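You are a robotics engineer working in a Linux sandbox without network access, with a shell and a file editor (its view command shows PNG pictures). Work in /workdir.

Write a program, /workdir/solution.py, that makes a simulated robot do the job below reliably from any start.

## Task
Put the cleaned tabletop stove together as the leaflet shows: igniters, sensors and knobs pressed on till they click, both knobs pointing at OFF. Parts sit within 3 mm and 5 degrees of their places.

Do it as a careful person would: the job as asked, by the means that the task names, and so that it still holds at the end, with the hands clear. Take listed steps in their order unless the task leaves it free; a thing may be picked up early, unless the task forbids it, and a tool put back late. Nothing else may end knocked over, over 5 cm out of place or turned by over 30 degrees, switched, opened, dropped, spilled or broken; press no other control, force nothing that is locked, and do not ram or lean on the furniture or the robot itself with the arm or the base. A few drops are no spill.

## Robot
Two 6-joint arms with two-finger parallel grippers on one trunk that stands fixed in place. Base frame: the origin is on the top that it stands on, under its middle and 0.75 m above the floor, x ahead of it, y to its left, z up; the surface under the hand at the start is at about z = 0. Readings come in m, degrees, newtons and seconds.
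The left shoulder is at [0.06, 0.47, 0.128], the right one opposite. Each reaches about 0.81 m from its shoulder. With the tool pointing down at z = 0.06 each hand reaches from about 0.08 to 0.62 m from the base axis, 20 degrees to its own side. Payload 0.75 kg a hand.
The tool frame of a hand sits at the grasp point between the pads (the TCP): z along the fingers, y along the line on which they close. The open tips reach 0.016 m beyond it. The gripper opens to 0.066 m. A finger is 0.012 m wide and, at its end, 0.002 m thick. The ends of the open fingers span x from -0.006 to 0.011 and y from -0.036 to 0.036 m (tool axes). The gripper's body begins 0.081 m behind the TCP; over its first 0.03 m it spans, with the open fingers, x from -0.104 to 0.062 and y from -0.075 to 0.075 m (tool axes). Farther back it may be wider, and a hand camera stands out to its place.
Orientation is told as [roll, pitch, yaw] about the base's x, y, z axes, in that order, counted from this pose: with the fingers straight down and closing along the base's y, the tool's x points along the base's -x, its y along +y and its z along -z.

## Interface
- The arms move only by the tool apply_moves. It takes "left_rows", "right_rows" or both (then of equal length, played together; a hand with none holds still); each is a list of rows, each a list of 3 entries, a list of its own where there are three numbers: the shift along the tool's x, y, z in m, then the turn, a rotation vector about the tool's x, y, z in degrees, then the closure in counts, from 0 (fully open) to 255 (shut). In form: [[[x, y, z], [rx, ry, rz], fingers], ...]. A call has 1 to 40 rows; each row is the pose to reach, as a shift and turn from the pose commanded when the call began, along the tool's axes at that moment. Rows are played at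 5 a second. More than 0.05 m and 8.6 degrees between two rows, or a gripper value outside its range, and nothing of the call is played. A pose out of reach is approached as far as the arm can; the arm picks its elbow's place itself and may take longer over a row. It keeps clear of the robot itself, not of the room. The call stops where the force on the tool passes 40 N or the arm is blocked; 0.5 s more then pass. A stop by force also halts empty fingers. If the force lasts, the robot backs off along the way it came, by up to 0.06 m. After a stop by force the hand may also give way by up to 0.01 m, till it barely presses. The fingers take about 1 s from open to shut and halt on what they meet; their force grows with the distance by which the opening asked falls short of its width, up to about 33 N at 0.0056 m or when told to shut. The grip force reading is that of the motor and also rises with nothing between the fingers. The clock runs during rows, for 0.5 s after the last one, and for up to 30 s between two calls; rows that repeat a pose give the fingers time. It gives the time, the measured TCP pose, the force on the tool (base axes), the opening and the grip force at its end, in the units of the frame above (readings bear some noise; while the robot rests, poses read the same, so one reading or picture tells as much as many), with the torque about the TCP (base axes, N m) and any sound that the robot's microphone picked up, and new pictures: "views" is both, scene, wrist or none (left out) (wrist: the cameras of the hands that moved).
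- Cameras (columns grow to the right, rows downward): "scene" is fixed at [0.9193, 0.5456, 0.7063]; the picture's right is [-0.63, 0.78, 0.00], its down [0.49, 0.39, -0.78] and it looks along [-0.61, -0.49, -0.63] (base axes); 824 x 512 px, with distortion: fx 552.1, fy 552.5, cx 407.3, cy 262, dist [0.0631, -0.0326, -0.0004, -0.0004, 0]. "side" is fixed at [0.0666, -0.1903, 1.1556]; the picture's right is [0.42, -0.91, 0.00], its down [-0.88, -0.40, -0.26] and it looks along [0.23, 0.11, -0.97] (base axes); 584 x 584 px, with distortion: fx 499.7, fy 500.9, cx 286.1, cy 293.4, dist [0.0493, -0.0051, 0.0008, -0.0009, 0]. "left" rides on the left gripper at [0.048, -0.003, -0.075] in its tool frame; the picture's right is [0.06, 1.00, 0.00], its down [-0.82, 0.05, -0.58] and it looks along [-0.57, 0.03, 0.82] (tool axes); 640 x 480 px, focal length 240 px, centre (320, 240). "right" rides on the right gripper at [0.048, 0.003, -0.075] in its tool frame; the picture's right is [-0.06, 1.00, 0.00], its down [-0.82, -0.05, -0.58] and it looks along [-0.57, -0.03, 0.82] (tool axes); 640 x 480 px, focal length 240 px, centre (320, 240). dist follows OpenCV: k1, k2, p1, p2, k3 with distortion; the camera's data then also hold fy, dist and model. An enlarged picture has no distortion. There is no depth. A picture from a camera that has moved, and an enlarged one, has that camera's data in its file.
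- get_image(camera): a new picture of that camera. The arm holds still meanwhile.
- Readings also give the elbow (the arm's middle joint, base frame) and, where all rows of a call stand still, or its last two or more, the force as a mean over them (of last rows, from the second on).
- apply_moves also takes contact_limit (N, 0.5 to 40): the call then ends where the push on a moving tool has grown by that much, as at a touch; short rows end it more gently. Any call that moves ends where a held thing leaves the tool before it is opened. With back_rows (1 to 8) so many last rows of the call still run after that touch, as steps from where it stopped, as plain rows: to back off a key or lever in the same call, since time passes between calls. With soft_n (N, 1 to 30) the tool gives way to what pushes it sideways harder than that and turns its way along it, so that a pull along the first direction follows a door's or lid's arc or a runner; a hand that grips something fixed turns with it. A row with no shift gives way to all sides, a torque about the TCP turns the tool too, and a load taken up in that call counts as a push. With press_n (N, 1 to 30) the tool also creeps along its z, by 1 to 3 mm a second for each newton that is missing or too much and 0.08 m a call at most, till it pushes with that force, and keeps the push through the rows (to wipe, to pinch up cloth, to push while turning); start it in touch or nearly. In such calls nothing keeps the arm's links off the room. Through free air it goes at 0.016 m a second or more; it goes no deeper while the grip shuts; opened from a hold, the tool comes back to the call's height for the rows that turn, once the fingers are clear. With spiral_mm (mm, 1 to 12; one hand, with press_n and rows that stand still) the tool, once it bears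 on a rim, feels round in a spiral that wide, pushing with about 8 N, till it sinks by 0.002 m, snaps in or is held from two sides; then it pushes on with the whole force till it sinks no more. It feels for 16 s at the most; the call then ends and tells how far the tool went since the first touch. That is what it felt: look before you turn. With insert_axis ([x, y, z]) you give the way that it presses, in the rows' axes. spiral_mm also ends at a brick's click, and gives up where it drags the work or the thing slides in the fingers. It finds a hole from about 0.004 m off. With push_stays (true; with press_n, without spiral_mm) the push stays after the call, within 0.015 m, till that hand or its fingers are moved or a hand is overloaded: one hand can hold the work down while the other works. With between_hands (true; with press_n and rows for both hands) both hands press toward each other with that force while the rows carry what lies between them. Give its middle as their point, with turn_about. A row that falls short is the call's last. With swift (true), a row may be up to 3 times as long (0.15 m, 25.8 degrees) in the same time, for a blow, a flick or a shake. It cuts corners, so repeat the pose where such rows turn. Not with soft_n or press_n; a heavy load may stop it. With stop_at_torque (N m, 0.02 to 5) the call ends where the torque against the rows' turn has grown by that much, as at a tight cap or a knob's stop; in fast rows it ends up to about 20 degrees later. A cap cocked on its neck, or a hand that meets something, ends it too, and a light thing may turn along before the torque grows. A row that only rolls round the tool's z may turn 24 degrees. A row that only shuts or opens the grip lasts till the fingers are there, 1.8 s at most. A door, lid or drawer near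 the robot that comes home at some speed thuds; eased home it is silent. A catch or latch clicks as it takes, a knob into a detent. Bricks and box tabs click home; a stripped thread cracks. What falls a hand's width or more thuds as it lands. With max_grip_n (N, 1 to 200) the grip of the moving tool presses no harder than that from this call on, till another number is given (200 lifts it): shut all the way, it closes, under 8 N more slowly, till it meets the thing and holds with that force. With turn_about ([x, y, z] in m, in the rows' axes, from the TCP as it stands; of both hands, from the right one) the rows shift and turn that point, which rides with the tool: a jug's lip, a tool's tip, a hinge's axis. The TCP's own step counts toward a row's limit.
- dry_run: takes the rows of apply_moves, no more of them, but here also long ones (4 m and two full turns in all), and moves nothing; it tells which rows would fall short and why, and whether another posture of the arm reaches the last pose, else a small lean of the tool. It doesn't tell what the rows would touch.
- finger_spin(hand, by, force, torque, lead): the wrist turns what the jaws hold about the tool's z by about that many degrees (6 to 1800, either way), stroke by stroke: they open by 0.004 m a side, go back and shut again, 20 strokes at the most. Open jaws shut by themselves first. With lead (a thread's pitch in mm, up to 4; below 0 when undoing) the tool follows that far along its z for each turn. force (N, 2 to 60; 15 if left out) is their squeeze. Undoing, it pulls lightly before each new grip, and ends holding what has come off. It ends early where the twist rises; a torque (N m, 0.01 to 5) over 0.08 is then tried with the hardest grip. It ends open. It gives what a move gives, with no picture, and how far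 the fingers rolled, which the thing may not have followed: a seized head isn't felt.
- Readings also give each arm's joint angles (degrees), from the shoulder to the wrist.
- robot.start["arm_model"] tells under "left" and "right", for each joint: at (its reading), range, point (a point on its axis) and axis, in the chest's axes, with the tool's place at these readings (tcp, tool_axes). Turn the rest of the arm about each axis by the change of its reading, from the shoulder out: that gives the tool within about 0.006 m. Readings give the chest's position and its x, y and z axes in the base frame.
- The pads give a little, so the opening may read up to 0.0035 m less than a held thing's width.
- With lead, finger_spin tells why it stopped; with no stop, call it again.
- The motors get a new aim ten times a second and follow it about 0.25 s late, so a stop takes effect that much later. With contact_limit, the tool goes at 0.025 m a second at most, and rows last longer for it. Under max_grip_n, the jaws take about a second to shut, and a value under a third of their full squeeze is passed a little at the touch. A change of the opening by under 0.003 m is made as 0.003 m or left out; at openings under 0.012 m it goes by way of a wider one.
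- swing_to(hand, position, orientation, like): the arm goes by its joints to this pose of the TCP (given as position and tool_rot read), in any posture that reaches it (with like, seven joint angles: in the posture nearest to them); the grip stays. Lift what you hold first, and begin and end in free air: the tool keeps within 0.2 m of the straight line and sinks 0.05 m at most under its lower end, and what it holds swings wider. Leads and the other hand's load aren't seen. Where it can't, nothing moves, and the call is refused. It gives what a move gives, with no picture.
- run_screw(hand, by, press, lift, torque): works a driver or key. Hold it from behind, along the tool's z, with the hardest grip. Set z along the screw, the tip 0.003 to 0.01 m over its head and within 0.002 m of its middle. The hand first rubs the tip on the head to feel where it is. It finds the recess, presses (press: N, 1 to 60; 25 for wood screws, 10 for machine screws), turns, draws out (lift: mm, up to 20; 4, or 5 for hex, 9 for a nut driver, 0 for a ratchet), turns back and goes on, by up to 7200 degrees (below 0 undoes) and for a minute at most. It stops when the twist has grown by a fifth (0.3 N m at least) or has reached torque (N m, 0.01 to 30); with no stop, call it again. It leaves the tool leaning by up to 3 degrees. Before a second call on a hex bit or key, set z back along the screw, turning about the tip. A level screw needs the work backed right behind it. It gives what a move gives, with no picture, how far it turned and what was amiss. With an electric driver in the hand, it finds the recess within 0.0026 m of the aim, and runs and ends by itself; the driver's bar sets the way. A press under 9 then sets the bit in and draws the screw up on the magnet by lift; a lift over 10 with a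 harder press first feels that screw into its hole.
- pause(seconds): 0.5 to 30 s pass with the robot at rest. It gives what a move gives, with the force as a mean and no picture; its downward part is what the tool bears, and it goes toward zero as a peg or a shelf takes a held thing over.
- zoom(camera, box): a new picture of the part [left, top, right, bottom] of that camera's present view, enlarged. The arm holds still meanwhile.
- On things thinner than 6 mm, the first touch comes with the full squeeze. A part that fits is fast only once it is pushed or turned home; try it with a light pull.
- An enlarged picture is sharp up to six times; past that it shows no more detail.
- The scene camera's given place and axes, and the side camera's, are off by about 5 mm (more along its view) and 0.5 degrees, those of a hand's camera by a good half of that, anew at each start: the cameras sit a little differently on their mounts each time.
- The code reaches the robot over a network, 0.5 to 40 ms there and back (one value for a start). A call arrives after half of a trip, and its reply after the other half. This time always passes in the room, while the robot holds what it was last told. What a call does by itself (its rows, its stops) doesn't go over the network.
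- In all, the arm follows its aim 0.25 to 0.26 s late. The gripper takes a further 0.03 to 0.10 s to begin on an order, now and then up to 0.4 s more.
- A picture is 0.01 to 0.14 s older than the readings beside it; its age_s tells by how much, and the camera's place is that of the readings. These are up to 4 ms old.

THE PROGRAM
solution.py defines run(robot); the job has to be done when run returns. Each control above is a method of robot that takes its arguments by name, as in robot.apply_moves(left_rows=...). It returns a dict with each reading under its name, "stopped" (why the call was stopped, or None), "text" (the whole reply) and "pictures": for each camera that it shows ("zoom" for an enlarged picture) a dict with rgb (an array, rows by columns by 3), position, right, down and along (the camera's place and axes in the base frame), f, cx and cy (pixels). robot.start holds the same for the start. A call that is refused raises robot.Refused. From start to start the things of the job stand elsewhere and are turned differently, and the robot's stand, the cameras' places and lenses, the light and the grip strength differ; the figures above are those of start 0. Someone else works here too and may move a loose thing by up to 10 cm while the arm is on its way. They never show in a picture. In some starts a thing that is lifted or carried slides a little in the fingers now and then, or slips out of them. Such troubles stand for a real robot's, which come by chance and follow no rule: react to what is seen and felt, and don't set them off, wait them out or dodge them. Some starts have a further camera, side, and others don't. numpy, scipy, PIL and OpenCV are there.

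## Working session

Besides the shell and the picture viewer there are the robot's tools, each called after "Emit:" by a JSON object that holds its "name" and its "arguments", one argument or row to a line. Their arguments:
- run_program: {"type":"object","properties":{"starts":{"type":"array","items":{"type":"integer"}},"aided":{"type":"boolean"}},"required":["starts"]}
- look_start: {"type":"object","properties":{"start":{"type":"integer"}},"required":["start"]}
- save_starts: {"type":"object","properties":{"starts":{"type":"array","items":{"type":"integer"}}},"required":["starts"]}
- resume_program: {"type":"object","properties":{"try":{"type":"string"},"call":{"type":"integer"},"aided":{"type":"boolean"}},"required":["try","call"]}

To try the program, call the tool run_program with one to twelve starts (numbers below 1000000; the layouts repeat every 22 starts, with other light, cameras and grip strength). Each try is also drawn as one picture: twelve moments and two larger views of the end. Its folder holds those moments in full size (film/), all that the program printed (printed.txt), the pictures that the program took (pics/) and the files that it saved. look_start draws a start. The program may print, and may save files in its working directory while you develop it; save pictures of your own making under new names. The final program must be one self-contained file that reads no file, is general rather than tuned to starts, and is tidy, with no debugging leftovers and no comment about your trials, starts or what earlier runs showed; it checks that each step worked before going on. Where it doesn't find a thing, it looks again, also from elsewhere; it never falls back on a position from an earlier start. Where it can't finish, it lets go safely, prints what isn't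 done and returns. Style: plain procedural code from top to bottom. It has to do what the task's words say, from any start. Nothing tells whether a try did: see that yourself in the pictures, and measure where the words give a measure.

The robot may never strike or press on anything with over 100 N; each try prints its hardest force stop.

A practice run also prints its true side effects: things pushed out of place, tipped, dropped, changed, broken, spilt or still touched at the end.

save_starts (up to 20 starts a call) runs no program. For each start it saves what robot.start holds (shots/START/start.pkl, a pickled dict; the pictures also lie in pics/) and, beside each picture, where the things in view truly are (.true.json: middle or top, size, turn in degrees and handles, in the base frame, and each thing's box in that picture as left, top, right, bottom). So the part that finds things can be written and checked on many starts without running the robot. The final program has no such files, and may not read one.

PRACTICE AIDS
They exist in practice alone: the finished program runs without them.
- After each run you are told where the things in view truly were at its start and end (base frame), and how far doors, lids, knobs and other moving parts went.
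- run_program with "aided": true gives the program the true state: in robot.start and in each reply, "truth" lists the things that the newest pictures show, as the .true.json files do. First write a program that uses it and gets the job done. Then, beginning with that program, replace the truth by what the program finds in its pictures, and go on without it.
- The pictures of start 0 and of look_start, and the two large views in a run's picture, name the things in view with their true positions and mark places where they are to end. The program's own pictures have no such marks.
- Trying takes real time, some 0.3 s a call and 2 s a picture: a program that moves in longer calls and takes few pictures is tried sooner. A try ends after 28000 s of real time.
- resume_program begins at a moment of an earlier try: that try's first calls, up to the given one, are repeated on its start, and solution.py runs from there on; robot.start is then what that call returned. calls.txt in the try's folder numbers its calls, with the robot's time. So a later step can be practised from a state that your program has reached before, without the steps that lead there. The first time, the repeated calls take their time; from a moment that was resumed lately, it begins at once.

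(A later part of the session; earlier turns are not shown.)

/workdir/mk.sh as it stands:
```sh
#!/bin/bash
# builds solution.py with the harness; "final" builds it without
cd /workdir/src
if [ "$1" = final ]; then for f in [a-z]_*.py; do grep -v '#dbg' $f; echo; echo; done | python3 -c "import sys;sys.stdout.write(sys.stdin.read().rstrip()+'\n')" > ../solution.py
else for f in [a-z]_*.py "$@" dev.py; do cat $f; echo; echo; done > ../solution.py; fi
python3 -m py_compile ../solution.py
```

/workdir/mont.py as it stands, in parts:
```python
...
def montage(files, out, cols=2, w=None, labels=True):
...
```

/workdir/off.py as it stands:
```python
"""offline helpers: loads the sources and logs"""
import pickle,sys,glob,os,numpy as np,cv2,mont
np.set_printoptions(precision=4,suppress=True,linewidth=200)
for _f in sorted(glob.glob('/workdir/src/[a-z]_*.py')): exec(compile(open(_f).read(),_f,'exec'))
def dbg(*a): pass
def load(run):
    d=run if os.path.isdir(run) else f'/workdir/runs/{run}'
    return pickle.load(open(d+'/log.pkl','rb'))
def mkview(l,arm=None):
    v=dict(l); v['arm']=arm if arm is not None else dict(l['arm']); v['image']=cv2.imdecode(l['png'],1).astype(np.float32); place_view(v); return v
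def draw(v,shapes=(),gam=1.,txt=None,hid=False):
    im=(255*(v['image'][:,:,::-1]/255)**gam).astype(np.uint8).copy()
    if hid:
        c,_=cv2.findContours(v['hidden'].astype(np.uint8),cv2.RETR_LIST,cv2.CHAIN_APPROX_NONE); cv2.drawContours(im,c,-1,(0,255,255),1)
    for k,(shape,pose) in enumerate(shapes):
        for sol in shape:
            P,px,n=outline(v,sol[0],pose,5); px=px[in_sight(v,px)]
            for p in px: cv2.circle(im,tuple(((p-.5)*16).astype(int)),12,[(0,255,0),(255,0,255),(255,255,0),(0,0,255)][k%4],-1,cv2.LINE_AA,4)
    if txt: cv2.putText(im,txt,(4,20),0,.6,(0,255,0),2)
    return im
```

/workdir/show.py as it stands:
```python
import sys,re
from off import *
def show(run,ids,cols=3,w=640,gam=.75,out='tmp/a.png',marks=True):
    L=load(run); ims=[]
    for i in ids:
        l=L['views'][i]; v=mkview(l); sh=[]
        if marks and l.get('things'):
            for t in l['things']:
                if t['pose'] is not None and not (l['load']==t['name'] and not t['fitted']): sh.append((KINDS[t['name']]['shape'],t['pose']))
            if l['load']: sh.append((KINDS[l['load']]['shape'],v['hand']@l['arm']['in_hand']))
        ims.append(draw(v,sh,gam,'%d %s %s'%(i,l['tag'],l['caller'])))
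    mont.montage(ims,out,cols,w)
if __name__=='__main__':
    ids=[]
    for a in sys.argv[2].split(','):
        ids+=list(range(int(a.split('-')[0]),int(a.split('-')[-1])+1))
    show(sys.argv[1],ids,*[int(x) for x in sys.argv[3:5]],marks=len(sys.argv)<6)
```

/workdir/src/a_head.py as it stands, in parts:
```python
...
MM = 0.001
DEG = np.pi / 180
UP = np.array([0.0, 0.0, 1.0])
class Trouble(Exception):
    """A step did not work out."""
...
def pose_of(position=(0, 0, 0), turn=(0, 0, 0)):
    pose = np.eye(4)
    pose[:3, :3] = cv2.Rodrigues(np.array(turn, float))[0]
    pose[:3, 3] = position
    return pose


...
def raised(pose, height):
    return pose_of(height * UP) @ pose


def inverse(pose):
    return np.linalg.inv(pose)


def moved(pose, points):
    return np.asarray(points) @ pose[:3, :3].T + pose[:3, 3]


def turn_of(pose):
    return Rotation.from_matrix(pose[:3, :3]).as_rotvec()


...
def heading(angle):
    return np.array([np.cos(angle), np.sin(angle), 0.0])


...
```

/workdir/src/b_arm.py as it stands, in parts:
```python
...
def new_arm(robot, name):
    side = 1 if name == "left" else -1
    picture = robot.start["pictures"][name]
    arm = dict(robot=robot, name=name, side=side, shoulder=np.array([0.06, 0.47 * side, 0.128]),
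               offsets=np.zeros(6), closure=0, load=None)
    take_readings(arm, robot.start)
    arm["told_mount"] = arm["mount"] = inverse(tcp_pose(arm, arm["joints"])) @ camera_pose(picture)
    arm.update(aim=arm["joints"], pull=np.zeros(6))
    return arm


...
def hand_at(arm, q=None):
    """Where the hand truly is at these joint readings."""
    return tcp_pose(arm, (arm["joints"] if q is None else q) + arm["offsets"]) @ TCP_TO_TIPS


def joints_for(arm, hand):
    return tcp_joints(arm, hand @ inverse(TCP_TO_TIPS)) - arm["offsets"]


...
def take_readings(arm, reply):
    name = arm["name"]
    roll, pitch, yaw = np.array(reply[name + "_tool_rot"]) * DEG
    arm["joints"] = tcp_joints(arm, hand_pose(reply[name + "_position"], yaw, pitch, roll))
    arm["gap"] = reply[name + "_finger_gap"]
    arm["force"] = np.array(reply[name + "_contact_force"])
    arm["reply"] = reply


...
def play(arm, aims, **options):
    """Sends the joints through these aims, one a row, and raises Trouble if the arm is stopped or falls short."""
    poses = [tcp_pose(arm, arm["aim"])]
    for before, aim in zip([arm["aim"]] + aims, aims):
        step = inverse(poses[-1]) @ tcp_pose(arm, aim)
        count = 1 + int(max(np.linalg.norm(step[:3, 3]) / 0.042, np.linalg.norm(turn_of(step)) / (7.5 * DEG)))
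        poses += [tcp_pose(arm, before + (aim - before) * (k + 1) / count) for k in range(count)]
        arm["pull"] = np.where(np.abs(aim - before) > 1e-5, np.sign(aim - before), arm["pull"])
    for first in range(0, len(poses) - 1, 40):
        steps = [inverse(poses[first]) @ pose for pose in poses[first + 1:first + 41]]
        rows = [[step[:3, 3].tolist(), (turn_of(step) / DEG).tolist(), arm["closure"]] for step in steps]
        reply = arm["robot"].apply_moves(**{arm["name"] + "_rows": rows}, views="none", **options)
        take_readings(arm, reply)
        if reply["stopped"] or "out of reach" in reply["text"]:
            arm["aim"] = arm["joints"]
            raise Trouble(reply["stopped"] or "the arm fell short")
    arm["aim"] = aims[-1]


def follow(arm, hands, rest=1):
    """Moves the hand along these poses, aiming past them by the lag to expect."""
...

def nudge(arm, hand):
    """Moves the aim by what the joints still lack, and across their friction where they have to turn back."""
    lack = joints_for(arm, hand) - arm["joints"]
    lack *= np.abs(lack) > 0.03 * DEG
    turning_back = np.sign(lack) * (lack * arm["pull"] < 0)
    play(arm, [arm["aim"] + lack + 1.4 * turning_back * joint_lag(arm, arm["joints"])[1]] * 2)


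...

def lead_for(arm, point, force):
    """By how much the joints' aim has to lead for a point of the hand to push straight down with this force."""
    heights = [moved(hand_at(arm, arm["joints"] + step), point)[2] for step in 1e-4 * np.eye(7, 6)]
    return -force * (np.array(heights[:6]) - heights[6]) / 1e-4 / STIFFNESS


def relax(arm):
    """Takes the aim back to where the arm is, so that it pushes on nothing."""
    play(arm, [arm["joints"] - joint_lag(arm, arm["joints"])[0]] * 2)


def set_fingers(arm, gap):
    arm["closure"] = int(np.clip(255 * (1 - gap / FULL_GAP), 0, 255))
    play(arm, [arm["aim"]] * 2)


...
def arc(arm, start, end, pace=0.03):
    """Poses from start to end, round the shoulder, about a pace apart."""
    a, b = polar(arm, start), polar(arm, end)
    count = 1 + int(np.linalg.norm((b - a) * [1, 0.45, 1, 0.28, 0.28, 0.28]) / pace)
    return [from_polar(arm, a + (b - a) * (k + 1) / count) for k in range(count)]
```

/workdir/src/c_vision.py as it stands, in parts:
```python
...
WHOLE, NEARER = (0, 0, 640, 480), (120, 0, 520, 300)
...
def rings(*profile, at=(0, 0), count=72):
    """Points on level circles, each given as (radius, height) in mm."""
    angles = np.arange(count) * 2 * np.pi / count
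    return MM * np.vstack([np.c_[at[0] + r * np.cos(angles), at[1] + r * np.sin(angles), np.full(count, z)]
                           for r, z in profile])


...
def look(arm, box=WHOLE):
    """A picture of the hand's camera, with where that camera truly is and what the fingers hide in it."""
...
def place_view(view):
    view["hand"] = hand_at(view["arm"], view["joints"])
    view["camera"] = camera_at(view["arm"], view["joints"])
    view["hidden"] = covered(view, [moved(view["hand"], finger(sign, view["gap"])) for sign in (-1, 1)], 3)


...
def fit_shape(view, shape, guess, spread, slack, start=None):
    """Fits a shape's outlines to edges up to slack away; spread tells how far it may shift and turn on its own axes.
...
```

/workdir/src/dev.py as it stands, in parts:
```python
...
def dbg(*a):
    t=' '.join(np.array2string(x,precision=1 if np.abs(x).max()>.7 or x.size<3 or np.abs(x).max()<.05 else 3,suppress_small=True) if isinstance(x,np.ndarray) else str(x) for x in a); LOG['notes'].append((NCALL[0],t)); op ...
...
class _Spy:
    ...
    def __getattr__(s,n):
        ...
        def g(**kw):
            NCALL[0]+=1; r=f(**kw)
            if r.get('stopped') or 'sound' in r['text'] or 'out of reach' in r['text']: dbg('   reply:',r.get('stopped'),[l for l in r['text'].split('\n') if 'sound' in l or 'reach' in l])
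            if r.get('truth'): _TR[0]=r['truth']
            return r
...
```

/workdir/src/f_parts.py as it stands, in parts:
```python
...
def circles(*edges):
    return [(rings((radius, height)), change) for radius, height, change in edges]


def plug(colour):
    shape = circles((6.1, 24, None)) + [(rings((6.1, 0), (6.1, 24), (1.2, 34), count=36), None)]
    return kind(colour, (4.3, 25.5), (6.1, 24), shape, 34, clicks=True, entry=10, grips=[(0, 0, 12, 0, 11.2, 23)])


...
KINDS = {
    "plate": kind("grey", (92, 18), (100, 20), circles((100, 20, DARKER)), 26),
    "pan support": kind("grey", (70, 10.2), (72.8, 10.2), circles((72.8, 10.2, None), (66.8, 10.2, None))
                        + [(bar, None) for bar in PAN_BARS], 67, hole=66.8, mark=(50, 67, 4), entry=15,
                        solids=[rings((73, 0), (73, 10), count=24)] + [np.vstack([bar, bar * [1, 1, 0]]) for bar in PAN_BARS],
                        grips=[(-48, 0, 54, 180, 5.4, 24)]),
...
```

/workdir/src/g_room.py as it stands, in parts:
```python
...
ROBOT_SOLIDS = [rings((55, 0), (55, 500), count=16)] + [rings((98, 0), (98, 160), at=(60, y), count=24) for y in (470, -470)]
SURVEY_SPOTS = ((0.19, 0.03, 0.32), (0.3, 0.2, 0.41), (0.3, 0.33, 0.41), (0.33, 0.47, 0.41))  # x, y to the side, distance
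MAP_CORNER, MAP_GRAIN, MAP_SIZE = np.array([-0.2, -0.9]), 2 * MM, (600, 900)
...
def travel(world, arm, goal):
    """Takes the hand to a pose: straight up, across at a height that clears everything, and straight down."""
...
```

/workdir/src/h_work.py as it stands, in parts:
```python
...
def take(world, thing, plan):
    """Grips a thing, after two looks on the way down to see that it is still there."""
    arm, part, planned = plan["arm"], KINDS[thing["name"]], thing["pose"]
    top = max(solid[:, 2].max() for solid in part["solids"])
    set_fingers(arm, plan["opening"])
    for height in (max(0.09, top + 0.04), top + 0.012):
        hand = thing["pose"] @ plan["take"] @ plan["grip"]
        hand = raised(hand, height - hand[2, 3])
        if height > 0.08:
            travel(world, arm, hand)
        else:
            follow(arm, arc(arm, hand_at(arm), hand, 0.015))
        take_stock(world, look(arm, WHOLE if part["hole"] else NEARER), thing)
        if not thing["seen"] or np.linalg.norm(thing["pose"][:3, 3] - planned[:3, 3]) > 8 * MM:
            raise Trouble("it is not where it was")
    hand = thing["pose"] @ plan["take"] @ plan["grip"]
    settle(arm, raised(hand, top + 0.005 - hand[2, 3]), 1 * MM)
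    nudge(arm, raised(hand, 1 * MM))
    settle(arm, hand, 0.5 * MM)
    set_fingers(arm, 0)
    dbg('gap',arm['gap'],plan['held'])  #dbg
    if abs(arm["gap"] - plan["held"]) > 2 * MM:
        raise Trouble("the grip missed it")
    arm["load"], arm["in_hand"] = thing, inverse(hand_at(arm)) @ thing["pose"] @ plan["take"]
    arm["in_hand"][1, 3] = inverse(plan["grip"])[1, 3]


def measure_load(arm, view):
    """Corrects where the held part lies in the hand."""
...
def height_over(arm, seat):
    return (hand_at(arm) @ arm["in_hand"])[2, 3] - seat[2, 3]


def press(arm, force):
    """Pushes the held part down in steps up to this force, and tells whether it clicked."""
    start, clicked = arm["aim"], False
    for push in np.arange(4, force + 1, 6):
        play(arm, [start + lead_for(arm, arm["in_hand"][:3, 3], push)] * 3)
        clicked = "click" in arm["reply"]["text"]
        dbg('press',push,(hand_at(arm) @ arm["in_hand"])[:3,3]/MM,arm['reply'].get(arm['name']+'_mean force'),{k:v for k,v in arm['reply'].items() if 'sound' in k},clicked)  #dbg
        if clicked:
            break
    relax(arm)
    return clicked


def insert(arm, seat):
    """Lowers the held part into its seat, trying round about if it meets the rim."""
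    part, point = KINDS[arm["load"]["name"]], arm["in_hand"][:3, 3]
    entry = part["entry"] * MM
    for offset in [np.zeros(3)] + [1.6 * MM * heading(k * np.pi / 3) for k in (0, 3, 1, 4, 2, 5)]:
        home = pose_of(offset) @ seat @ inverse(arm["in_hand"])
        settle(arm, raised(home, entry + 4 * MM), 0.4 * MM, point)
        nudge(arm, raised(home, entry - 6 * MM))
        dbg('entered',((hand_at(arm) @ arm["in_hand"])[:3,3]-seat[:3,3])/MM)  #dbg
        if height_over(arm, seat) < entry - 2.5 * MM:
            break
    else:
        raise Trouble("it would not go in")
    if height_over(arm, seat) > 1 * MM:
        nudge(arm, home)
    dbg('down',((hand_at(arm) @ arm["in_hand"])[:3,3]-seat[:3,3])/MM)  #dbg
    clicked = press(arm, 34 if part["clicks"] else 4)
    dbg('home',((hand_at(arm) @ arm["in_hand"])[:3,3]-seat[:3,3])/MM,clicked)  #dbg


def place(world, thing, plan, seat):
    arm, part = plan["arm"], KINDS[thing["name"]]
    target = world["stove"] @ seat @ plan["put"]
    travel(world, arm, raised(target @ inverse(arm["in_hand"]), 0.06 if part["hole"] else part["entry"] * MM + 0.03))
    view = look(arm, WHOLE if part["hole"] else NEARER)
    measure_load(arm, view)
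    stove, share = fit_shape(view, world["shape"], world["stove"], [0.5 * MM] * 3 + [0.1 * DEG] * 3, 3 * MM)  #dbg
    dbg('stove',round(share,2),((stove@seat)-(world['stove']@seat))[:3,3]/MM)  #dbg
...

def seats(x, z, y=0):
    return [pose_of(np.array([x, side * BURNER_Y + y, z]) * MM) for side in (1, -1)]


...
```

```bash
cd /workdir && python3 - <<'E'
from off import *
L=load('015_start0'); ims=[]
for i in (22,23,24):
    l=L['views'][i]; v=mkview(l); sh=[]
    if l['load']: sh.append((KINDS[l['load']]['shape'],v['hand']@l['arm']['in_hand']))
    ims.append(draw(v,sh,.7,str(i),True)); print(v['image'].shape,v['f'])
mont.montage(ims[1:],'tmp/a.png',2,800)
E
```

```text
(480, 640, 3) 384.4
(480, 640, 3) 384.4
(480, 640, 3) 384.4
```

View /workdir/tmp/a.png

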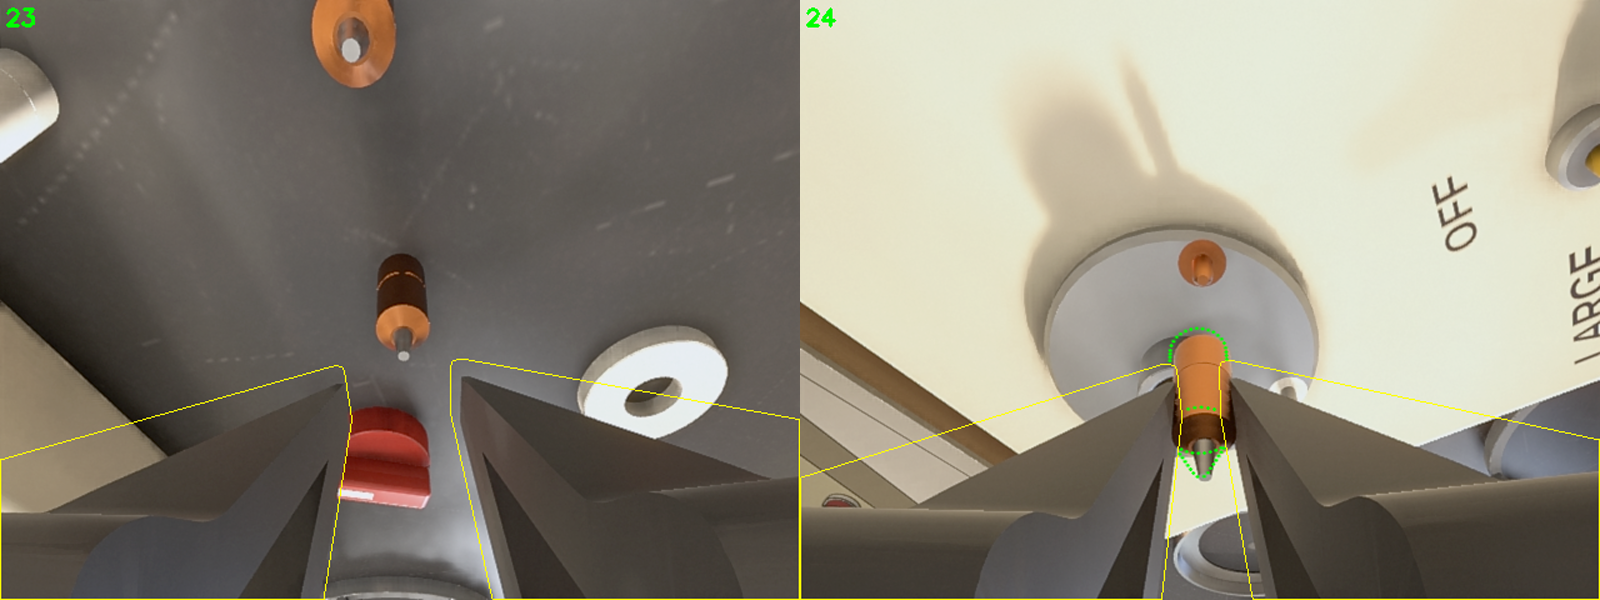

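```bash
cd /workdir && python3 show.py 015_start0 14-21 4 480
```

```text
(no output)
```

View /workdir/tmp/a.png

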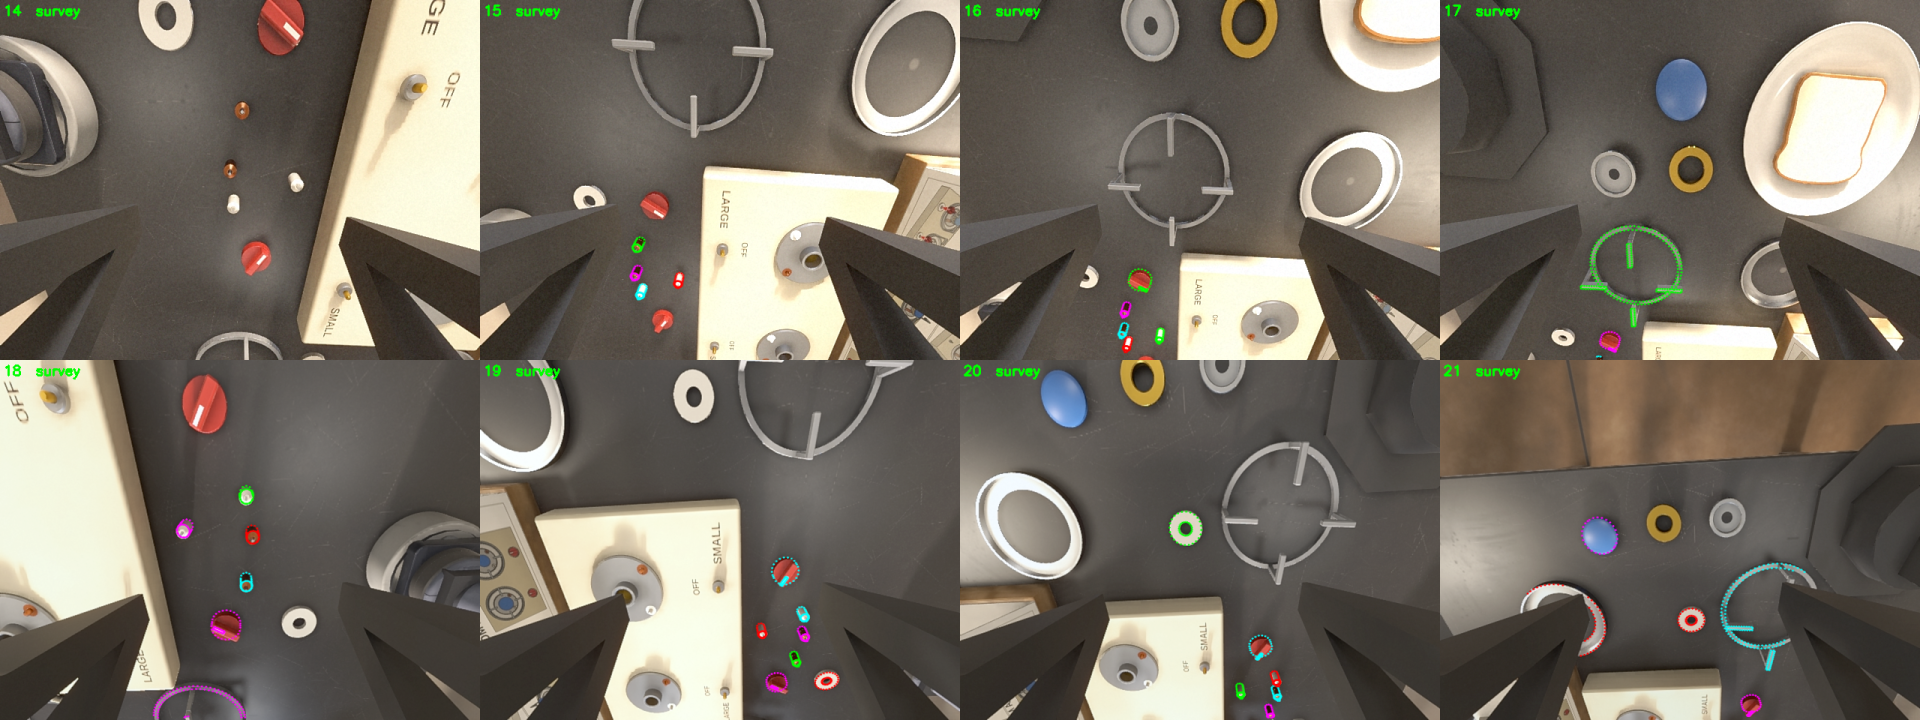

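```bash
cd /workdir && python3 - <<'E'
import re
s=open('src/b_arm.py').read()
a=s.index('def nudge'); b=s.index('def lead_for')
s=s[:a]+'''def nudge(arm, shift, turn=(0, 0, 0), point=(0, 0, 0)):
    """Slowly shifts the aim and turns it about a point of the hand, with the height changing last."""
    aim = hand_at(arm, arm["aim"])
    pivot = moved(aim, point)
    count = 1 + int(abs(shift[2]) / (1.5 * MM))
    steps = [pose_of(pivot + shift * [1, 1, (k + 1) / count], turn) @ pose_of(-pivot) @ aim for k in range(count)]
    play(arm, [joints_for(arm, step) for step in steps + steps[-1:]])


def settle(arm, goal, within, point=(0, 0, 0)):
    """Lowers the hand to a pose in short stages, until a point of it is this near its goal sideways."""
    for k in range(12):
        miss = moved(goal, point) - moved(hand_at(arm), point)
        if np.hypot(*miss[:2]) < within * (1 + k / 8) and -1 * MM < miss[2] < 2.5 * MM:
            break
        drop = miss[2] if miss[2] > -4 * MM else 0.6 * miss[2]
        nudge(arm, np.r_[0.8 * miss[:2], drop], 0.4 * turn_of(goal @ inverse(hand_at(arm))), point)
    dbg('settle',k,(moved(goal, point) - moved(hand_at(arm), point))/MM,turn_of(goal @ inverse(hand_at(arm)))/DEG)  #dbg


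'''+s[b:]
s=s.replace('''        arm["pull"] = np.where(np.abs(aim - before) > 1e-5, np.sign(aim - before), arm["pull"])\n''','')
s=s.replace('''    arm.update(aim=arm["joints"], pull=np.zeros(6))''','''    arm["aim"] = arm["joints"]''')
s=s.replace('''    arm["force"] = np.array(reply[name + "_contact_force"])\n    arm["reply"] = reply''','''    arm["sounds"] += str(reply.get("heard") or "")\n    arm["reply"] = reply  #dbg''')
s=s.replace("closure=0, load=None)","closure=0, load=None, sounds=\"\")")
open('src/b_arm.py','w').write(s)

s=open('src/dev.py').read()
s=s.replace("""if r.get('stopped') or 'sound' in r['text'] or 'out of reach' in r['text']: dbg('   reply:',r.get('stopped'),[l for l in r['text'].split('\\n') if 'sound' in l or 'reach' in l])""","""if r.get('stopped') or r.get('heard') or 'out of reach' in r['text']: dbg('   reply:',r.get('stopped'),r.get('heard'),[l for l in r['text'].split('\\n') if 'reach' in l])""")
open('src/dev.py','w').write(s)

s=open('src/c_vision.py').read()
s=s.replace("for sign in (-1, 1)], 3)","for sign in (-1, 1)], 2)")
open('src/c_vision.py','w').write(s)

s=open('src/f_parts.py').read()
s=s.replace("shape = circles((6.1, 24, None)) + [(rings((6.1, 0), (6.1, 24), (1.2, 34), count=36), None)]","shape = circles((6.1, 24, None)) + [(rings((6.1, 0), (6.1, 24), count=36), None), (rings((1.2, 34), count=12), None)]")
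open('src/f_parts.py','w').write(s)

s=open('src/g_room.py').read()
s=s.replace("""SURVEY_SPOTS = ((0.19, 0.03, 0.32), (0.3, 0.2, 0.41), (0.3, 0.33, 0.41), (0.33, 0.47, 0.41))  # x, y to the side, distance""","""# Spots to look down on: x, y to the arm's side, and the camera's distance.
SURVEY_SPOTS = ((0.19, 0.03, 0.32), (0.3, 0.2, 0.41), (0.44, 0.27, 0.41), (0.3, 0.35, 0.41), (0.36, 0.49, 0.41))""")
open('src/g_room.py','w').write(s)

s=open('src/h_work.py').read()
s=s.replace('''    settle(arm, raised(hand, top + 0.005 - hand[2, 3]), 1 * MM)
    nudge(arm, raised(hand, 1 * MM))
    settle(arm, hand, 0.5 * MM)
''','''    settle(arm, raised(hand, top + 0.003 - hand[2, 3]), 1.5 * MM)
    settle(arm, hand, 0.7 * MM)
''')
s=s.replace("top + 0.012):","top + 0.018):")
a=s.index('def press'); b=s.index('def seats')
s=s[:a]+'''def press(arm, force):
    """Pushes the hand down in steps up to this force, and tells whether something clicked."""
    start = arm["aim"]
    for push in np.arange(4, force + 1, 4):
        if "snap" in arm["sounds"]:
            break
        play(arm, [start + lead_for(arm, arm["in_hand"][:3, 3], push)] * 3)
        dbg('press',push,(hand_at(arm) @ arm["in_hand"])[:3,3]/MM,arm['reply'].get(arm['name']+'_mean force'))  #dbg
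    return "snap" in arm["sounds"]


def insert(arm, seat):
    """Lowers the held part into its seat, trying round about if it meets the rim."""
    part, point = KINDS[arm["load"]["name"]], arm["in_hand"][:3, 3]
    entry = part["entry"] * MM
    for offset in [np.zeros(3)] + [1.6 * MM * heading(k * np.pi / 3) for k in (0, 3, 1, 4, 2, 5)]:
        home = pose_of(offset) @ seat @ inverse(arm["in_hand"])
        settle(arm, raised(home, entry + 3 * MM), 0.6 * MM, point)
        for _ in range(3):
            before = height_over(arm, seat)
            nudge(arm, -min(before + 1 * MM, 5 * MM) * UP)
            dbg('entering',((hand_at(arm) @ arm["in_hand"])[:3,3]-seat[:3,3])/MM,arm['reply'].get(arm['name']+'_contact_force'))  #dbg
            if height_over(arm, seat) < entry - 3 * MM:
                return
        follow(arm, [raised(home, entry + 15 * MM)], rest=2)
    raise Trouble("it would not go in")


def place(world, thing, plan, seat):
    arm, part = plan["arm"], KINDS[thing["name"]]
    target = world["stove"] @ seat @ plan["put"]
    travel(world, arm, raised(target @ inverse(arm["in_hand"]), 0.06 if part["hole"] else part["entry"] * MM + 0.03))
    view = look(arm, WHOLE if part["hole"] else NEARER)
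    measure_load(arm, view)
    stove, share = fit_shape(view, world["shape"], world["stove"], [0.5 * MM] * 3 + [0.1 * DEG] * 3, 3 * MM)  #dbg
    dbg('stove',round(share,2),((stove@seat)-(world['stove']@seat))[:3,3]/MM)  #dbg
    home = target @ inverse(arm["in_hand"])
    if part["hole"]:
        settle(arm, raised(home, 0.047), 1.5 * MM, arm["in_hand"][:3, 3])
    arm["sounds"] = ""
    insert(arm, target)
    for _ in range(5):
        before = height_over(arm, target)
        nudge(arm, -np.clip(before, 2 * MM, 5 * MM) * UP)
        dbg('down',((hand_at(arm) @ arm["in_hand"])[:3,3]-target[:3,3])/MM,arm['reply'].get(arm['name']+'_contact_force'))  #dbg
        if height_over(arm, target) > before - 0.7 * MM:
            break
    if part["clicks"]:
        press(arm, 24)
    relax(arm)
    dbg('home',((hand_at(arm) @ arm["in_hand"])[:3,3]-target[:3,3])/MM,arm['sounds'])  #dbg
    set_fingers(arm, plan["opening"])
    thing["pose"], arm["load"] = target, None
    follow(arm, arc(arm, hand_at(arm), raised(hand_at(arm), 0.06), 0.012), rest=2)
    view = look(arm, WHOLE if part["hole"] else NEARER)
    pose, share = fit_shape(view, part["shape"], target, [1.5 * MM] * 3 + [2 * DEG] * 3, 3 * MM)
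    dbg('check',view['id'],round(share,2),(pose-target)[:3,3]/MM,turn_of(inverse(target)@pose)/DEG)  #dbg
    thing["fitted"] = True


'''+s[b:]
open('src/h_work.py','w').write(s)
E
./mk.sh
```

```text
(no output)
```

Emit:
{"name": "run_program", "arguments": {
  "starts": [0],
  "aided": true
}}

```text
start 0: the program ran to its end; ended at 1120 s after 672 calls; force stops 0; side effects: none; picture: runs/018_start0/film.png
truly, at the start (base frame, m): drip ring middle [0.502, 0.245, 0.008], turned -85.0 degrees; large burner base middle [0.244, 0.388, 0.014], turned -118.0 degrees; large flame ring middle [0.341, 0.398, 0.008], turned -87.0 degrees; large burner cap middle [0.323, 0.48, 0.007], turned -78.0 degrees; pan support middle [0.268, 0.241, 0.034], turned -89.0 degrees; knob bezel middle [0.122, 0.071, 0.004], turned -58.0 degrees; drip ring middle [0.527, -0.347, 0.008], turned -93.0 degrees; small burner base middle [0.277, -0.49, 0.014], turned -106.0 degrees; small flame ring middle [0.357, -0.485, 0.008], turned -74.0 degrees; small burner cap middle [0.443, -0.473, 0.007], turned -85.0 degrees; pan support middle [0.205, -0.351, 0.034], turned -95.0 degrees; knob bezel middle [0.325, -0.337, 0.004], turned -101.0 degrees; igniter middle [0.183, -0.075, 0.017], turned -176.0 degrees; flame sensor middle [0.186, 0.012, 0.017], turned -143.0 degrees; stove knob middle [0.213, 0.071, 0.013], turned -121.0 degrees; igniter middle [0.246, -0.048, 0.017], turned -175.0 degrees
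truly, at the end (base frame, m): drip ring middle [0.427, 0.037, 0.066], turned -87.0 degrees; large burner base middle [0.428, 0.037, 0.077], turned -178.0 degrees; large flame ring middle [0.428, 0.037, 0.093], turned -162.0 degrees; large burner cap middle [0.428, 0.036, 0.102], turned -139.0 degrees; pan support middle [0.426, 0.038, 0.092], turned 90.0 degrees; knob bezel middle [0.31, 0.036, 0.062], turned -164.0 degrees; drip ring middle [0.428, -0.147, 0.066], turned -93.0 degrees; small burner base middle [0.428, -0.148, 0.077], turned 15.0 degrees; small flame ring middle [0.429, -0.148, 0.093], turned -57.0 degrees; small burner cap middle [0.429, -0.149, 0.102], turned -26.0 degrees; pan support middle [0.427, -0.148, 0.092], turned -90.0 degrees; knob bezel middle [0.31, -0.148, 0.062], turned -101.0 degrees; igniter middle [0.402, -0.119, 0.08], turned 64.0 degrees; flame sensor middle [0.402, 0.009, 0.08], turned -167.0 degrees; stove knob middle [0.31, 0.037, 0.079], turned -90.0 degrees; igniter middle [0.402, 0.065, 0.08], turned 139.0 degrees
```

```bash
cd /workdir; cat runs/018_start0/printed.txt; grep -v 'found\|entering\|down' runs/018_start0/dbg.txt | cut -c1-150
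```

```text
32 stove [ 0.429 -0.059  0.057] -0.28053720908752744
54 == flame sensor right 0.7 pitch -16 call 54
62 settle 3 [-0.41   0.114  0.042] [ 0.013  0.164 -0.06 ]
65 settle 3 [0.258 0.206 0.308] [ 0.004 -0.285  0.216]
66 gap 0.0108 0.0112
68 in hand 26 0.81 [-1.2  0.6  0.5] [ 0.117  0.285 -0.355]
68 stove 0.62 [0.234 0.213 0.101]
73 settle 5 [ 0.4 -0.3  1.1] [-0.073  0.154 -0.149]
79 press 4 [403.6   7.1  64.9] [-2.22, -2.7, 15.48]
80    reply: None snap []
80 press 8 [403.4   7.2  63.9] [-2.81, -2.79, 17.45]
81 home [-0.2  2.3  2. ] snap
84 check 27 0.72 [-0.3 -0.2  1.2] [ 1.4  0.5 -0.1]
84 == flame sensor right 0.0 pitch 0 call 84
92 settle 3 [0.1 1.  0.8] [ 0.169 -0.029 -0.174]
96 settle 4 [-0.012  0.544  0.392] [-0.056  0.02   0.12 ]
97 gap 0.0108 0.0112
99 in hand 30 0.74 [-0.9  0.7 -0.1] [-0.285 -0.448 -0.044]
99 stove 0.76 [-0.063  0.216 -0.434]
106 settle 7 [-0.03   0.01   0.207] [ 0.361 -0.19   0.083]
117 settle 7 [1.  0.3 1. ] [0.061 0.219 0.06 ]
122 press 4 [ 404.9 -174.9   64.9] [-2.92, -1.99, 17.5]
123 press 8 [ 404.9 -174.7   64.6] [-3.28, -1.98, 20.0]
124 press 12 [ 404.8 -174.7   64.4] [-2.63, -1.71, 21.89]
125 press 16 [ 404.6 -175.    62.9] [-2.81, -1.74, 23.96]
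126 press 20 [ 404.5 -175.1   62.4] [-1.82, -1.21, 27.15]
127 press 24 [ 404.2 -175.3   61.9] [-0.78, 0.02, 29.48]
128 home [1.4 3.6 0. ] 
131 check 31 0.88 [-1.  -0.2  3.1] [1.1 1.9 0.1]
131 == igniter left 0.2 pitch -8 call 131
141 settle 3 [-0.321  0.001 -0.673] [-0.066 -0.051 -0.022]
144 settle 3 [-0.606 -0.544 -0.373] [-0.164 -0.01   0.066]
145 gap 0.0108 0.0112
147 in hand 34 0.75 [-0.4  0.   1.6] [ 0.022 -0.341  0.176]
147 stove 0.8 [ 0.065 -0.007 -0.233]
153 settle 6 [ 0.9 -0.3  0.4] [0.299 0.005 0.193]
157 press 4 [404.3  61.7  65.5] [-1.67, 2.27, 14.78]
158    reply: None snap []
158 press 8 [403.8  62.2  64.6] [-5.25, 5.89, 17.48]
159 home [-0.1  1.1  2.4] snap
162 check 35 0.87 [-1.   1.5  3.9] [0.256 0.684 0.373]
162 == igniter right 0.0 pitch 0 call 162
172 settle 3 [-0.3  0.7  0.3] [ 0.075  0.172 -0.075]
179 settle 7 [ 0.1  1.  -0.6] [ 0.275 -0.275  0.025]
180 gap 0.0108 0.0112
182 in hand 38 0.74 [-1.6  0.6  1.3] [-0.669  0.047  0.152]
182 stove 0.76 [ 0.135  0.003 -0.117]
186 settle 4 [-0.139 -0.109 -0.349] [-0.285  0.102  0.026]
191    reply: None snap []
191 press 4 [ 402.9 -123.    64.2] [-1.12, -1.53, 14.71]
192 home [-0.1 -0.1  2.2] snap
195 check 39 0.86 [-0.3  1.   3.4] [1.2 0.1 0.4]
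195 == drip ring left 0.2 pitch -8 call 195
205 settle 3 [ 0.2 -0.8  0.9] [-0.002 -0.242 -0.253]
208 settle 3 [0.7 0.5 0.3] [-0.063 -0.102 -0.115]
209 gap 0.0025 0.0022
211 in hand 42 0.82 [ 1.4 -0.5  1.1] [ 0.  -0.5  0.9]
211 stove 0.36 [0.069 0.128 0.042]
214 settle 3 [ 0.4 -0.4 -0.9] [0.168 0.298 0.017]
218 settle 4 [ 0.8 -0.1  0.3] [-0.113 -0.006 -0.086]
222 home [ 0.4 -0.7 -1. ] 
225 check 43 0.95 [-0.  -0.9  0. ] [ 0.3 -0.2 -1.1]
225 == drip ring right 0.0 pitch 0 call 225
235 settle 3 [1.3 0.1 1. ] [ 0.049 -0.104  0.071]
238 settle 3 [-0.9 -0.2  0.1] [-0. -0.  0.]
239 gap 0.0029 0.0022
241 in hand 46 0.9 [-1.   1.  -0.4] [-0.   0.1  1. ]
241 stove 0.41 [-0.072 -0.215 -0.511]
244 settle 3 [-0.394  0.144 -0.66 ] [-0.073  0.347  0.24 ]
250 settle 6 [0.5 0.9 0.8] [ 0.329 -0.35   0.061]
255 home [1.2 2.2 0.3] 
258 check 47 0.72 [ 0.355  0.232 -0.548] [-1.3  1.5  0.1]
258 == large burner base left 1.4 pitch -16 call 258
268 settle 3 [-0.442 -0.024  0.146] [0.155 0.104 0.188]
271 settle 3 [-0.088 -0.026  0.226] [ 0.053 -0.198 -0.145]
272 gap 0.0551 0.054700000000000006
274 in hand 50 0.91 [-0.569  0.07   0.189] [-0.026 -0.008  0.251]
274 stove 0.45 [-0.3  0.6  1.1]
280 settle 6 [0.5 0.  1. ] [-0.061 -0.139  0.016]
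287 home [0.08  0.265 0.4  ] 
290 check 51 0.83 [-0.261 -0.068  0.242] [-0.015  0.132  0.054]
290 == small burner base right 0.5 pitch 0 call 290
300 settle 3 [-0.4  0.4  0.9] [-0.016  0.105  0.169]
308 settle 8 [-0.8 -0.5  0.3] [-0.254 -0.252 -0.174]
309 gap 0.0425 0.0427
311 in hand 54 0.84 [-1.   0.6 -0. ] [0.182 0.119 0.281]
311 stove 0.47 [ 0.4 -0.1  2. ]
315 settle 4 [-0.3  0.7  1.9] [-0.09   0.072 -0.09 ]
321 home [-1.2  1.1  0.1] 
324 check 55 0.89 [0.8 0.3 0.1] [ 0.  -0.8 -0.6]
324 == large flame ring left 0.9 pitch -16 call 324
334 settle 3 [-0.304  0.44  -0.137] [0.003 0.159 0.054]
337 settle 3 [ 0.349 -0.239 -0.08 ] [-0.001 -0.448  0.066]
338 gap 0.0551 0.054700000000000006
340 in hand 58 0.71 [-0.09   0.066  0.024] [0.245 0.084 0.004]
340 stove 0.41 [-0.   0.2  2. ]
348 settle 8 [-0.6 -0.2  2.1] [0.225 0.001 0.179]
351 home [-0.3  1.3  1.5] 
354 check 59 0.78 [-0.5  0.7  0.6] [ 0.2 -0.9 -0.1]
354 == small flame ring right 0.0 pitch 0 call 354
364 settle 3 [-0.014 -0.092 -0.341] [0.117 0.154 0.142]
369 settle 5 [ 0.9 -0.   1.1] [-0.175 -0.42  -0.202]
370 gap 0.0425 0.0427
372 in hand 62 0.63 [-1.2  0.7  0.1] [-0.2 -0.3  0.7]
372 stove 0.49 [-0.035 -0.082 -0.458]
376 settle 4 [0.7 0.1 0.9] [-0.197 -0.198  0.311]
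380 home [-0.3  0.6  0.9] 
383 check 63 0.86 [-0.  -0.1  0.8] [-0.5 -1.  -0.1]
383 == large burner cap left 0.9 pitch -16 call 383
393 settle 3 [-0.4  0.3  1. ] [0.078 0.008 0.012]
396 settle 3 [ 0.1 -0.   1.3] [0.009 0.009 0.148]
397 gap 0.0551 0.0551
399 in hand 66 0.96 [-0.269  0.152  0.092] [ 0.224 -0.159 -0.488]
399 stove 0.41 [-0.5  0.2  1.7]
403 settle 4 [-0.583 -0.482  0.395] [ 0.182  0.168 -0.045]
407 home [ 0.47  -0.545 -0.349] 
410 check 67 0.95 [-0.06  -0.411 -0.396] [ 0.033 -0.596  0.287]
410 == small burner cap right 0.0 pitch 0 call 410
420 settle 3 [-0.443 -0.286  0.06 ] [-0.065 -0.08   0.087]
423 settle 3 [-0.07   0.362  0.253] [-0.064  0.112  0.027]
424 gap 0.0436 0.0431
426 in hand 70 0.95 [-0.7  0.8  0.8] [-0.1 -1.  -0.5]
426 stove 0.44 [ 0.056 -0.226 -0.413]
438 settle 11 [-0.4  0.  -1.5] [ 0.027 -0.2   -0.027]
446 settle 4 [-0.392  0.259 -0.612] [-0.134  0.507  0.048]
450 home [ 0.47  -0.104 -0.606] 
453 check 71 1.0 [ 1.  -1.5 -0.8] [0.2 3.  0.4]
453 == pan support left 1.0 pitch -8 call 453
463 settle 3 [ 0.593 -0.223 -0.108] [0.15  0.166 0.129]
467 settle 4 [ 0.6 -0.4  0.8] [-0.257 -0.233  0.018]
468 gap 0.0054 0.0054
470 in hand 74 0.74 [-0.141 -0.024 -0.301] [-0.116 -0.204  0.05 ]
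470 stove 0.49 [-0.1 -0.4  1.4]
472 settle 2 [1.2 0.2 1.1] [-0.427 -0.596  0.02 ]
484 settle 11 [ 0.401 -0.073 -0.61 ] [ 0.153  0.195 -0.114]
490 home [-0.8  0.3  0.7] 
493 check 75 0.74 [-2.   1.2 -0.4] [-0.68   0.212 -0.106]
493 == pan support right 0.2 pitch 8 call 493
504 settle 4 [-0.3 -0.1  1.1] [ 0.307 -0.039 -0.028]
507 settle 3 [-0.097 -0.139  0.529] [ 0.06  -0.154  0.34 ]
508 gap 0.0054 0.0054
510 in hand 78 0.82 [-0.4  1.3 -0.3] [ 0.333 -0.183  0.189]
510 stove 0.53 [-0.17  -0.318 -0.342]
511 settle 1 [1.1 0.  0.3] [ 0.9 -0.7  0.1]
515 settle 4 [-0.286  0.69   0.325] [-0.149 -0.144 -0.179]
523 home [ 0.633  0.205 -0.543] 
526 check 79 0.75 [-0.4 -1.5 -0.6] [ 0.61  -0.316 -0.296]
526 == bezel left 1.5 pitch 16 call 526
536 settle 3 [ 0.2 -0.3  1. ] [-0.143  0.015 -0.018]
538 settle 2 [-0.232  0.129 -0.69 ] [-0.014  0.081  0.128]
539 gap 0.0407 0.04070000000000001
541 in hand 82 0.88 [ 0.345  0.038 -0.058] [ 0.8  2.3 -0.4]
541 stove 0.44 [-0.271  0.532 -0.617]
547 settle 6 [ 0.502 -0.272 -0.152] [-0.159 -0.061 -0.102]
560 settle 9 [ 0.3  1.  -0.1] [-0.095  0.153  0.052]
574 settle 10 [ 0.6 -0.6  2. ] [-0.157 -0.056  0.181]
579 home [ 0.9  0.1 -0. ] 
582 check 83 0.99 [ 0.175  0.396 -0.237] [0.1 1.3 0.3]
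582 == bezel right 0.0 pitch 0 call 582
592 settle 3 [ 0.011  0.122 -0.121] [-0.13   0.229  0.002]
594 settle 2 [0.217 0.063 0.403] [-0.007  0.053 -0.033]
595 gap 0.0407 0.04070000000000001
597 in hand 86 0.76 [ 0.042  0.679 -0.328] [-0.18   0.555  0.153]
597 stove 0.41 [-0.324  0.523  0.188]
601 settle 4 [-0.008 -0.694 -0.483] [-0.398 -0.049  0.084]
606 home [0.2 0.6 0.9] 
609 check 87 0.94 [0.352 0.287 0.147] [ 0.3  1.1 -0.2]
609 == knob left 0.0 pitch 0 call 609
619 settle 3 [0.9 0.3 1.5] [ 0.194 -0.075  0.096]
622 settle 3 [ 0.655 -0.643  0.058] [-0.351  0.006 -0.039]
623 gap 0.0086 0.0086
625 in hand 90 0.91 [-0.581  0.032  0.635] [0.188 0.438 0.011]
625 stove 0.54 [-0.251  0.024  0.605]
629 settle 4 [ 0.31  -0.293  0.247] [ 0.268  0.043 -0.167]
634 press 4 [311.8  33.3  66.5] [1.08, -1.23, 15.06]
635    reply: None snap []
635 press 8 [312.   34.1  65.7] [0.93, 0.45, 17.8]
636 home [0.45  0.457 0.256] snap
639 check 91 0.9 [ 0.   0.2 -0.8] [-0.307  0.394  0.073]
639 == knob right 0.0 pitch 0 call 639
649 settle 3 [-0.007 -0.246  0.372] [ 0.062 -0.106 -0.108]
652 settle 3 [ 0.047 -0.09  -0.012] [ 0.044 -0.141 -0.063]
653 gap 0.0086 0.0086
655 in hand 94 0.92 [-0.447  0.589  0.597] [-0.104  0.627 -0.079]
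655 stove 0.57 [-0.1 -0.1 -0.9]
659 settle 4 [-0.223  0.295 -0.433] [-0.223  0.14  -0.073]
664 press 4 [ 311.3 -149.3   66.7] [0.93, 0.75, 12.71]
665 press 8 [ 311.4 -149.3   66.6] [0.76, 1.11, 16.11]
666    reply: None snap []
666 press 12 [ 311.4 -149.8   65.7] [2.76, 2.65, 19.39]
667 home [0.8 0.7 0.6] snap
670 check 95 0.89 [ 0.558  0.489 -0.212] [-0.025  0.505  0.128]
```

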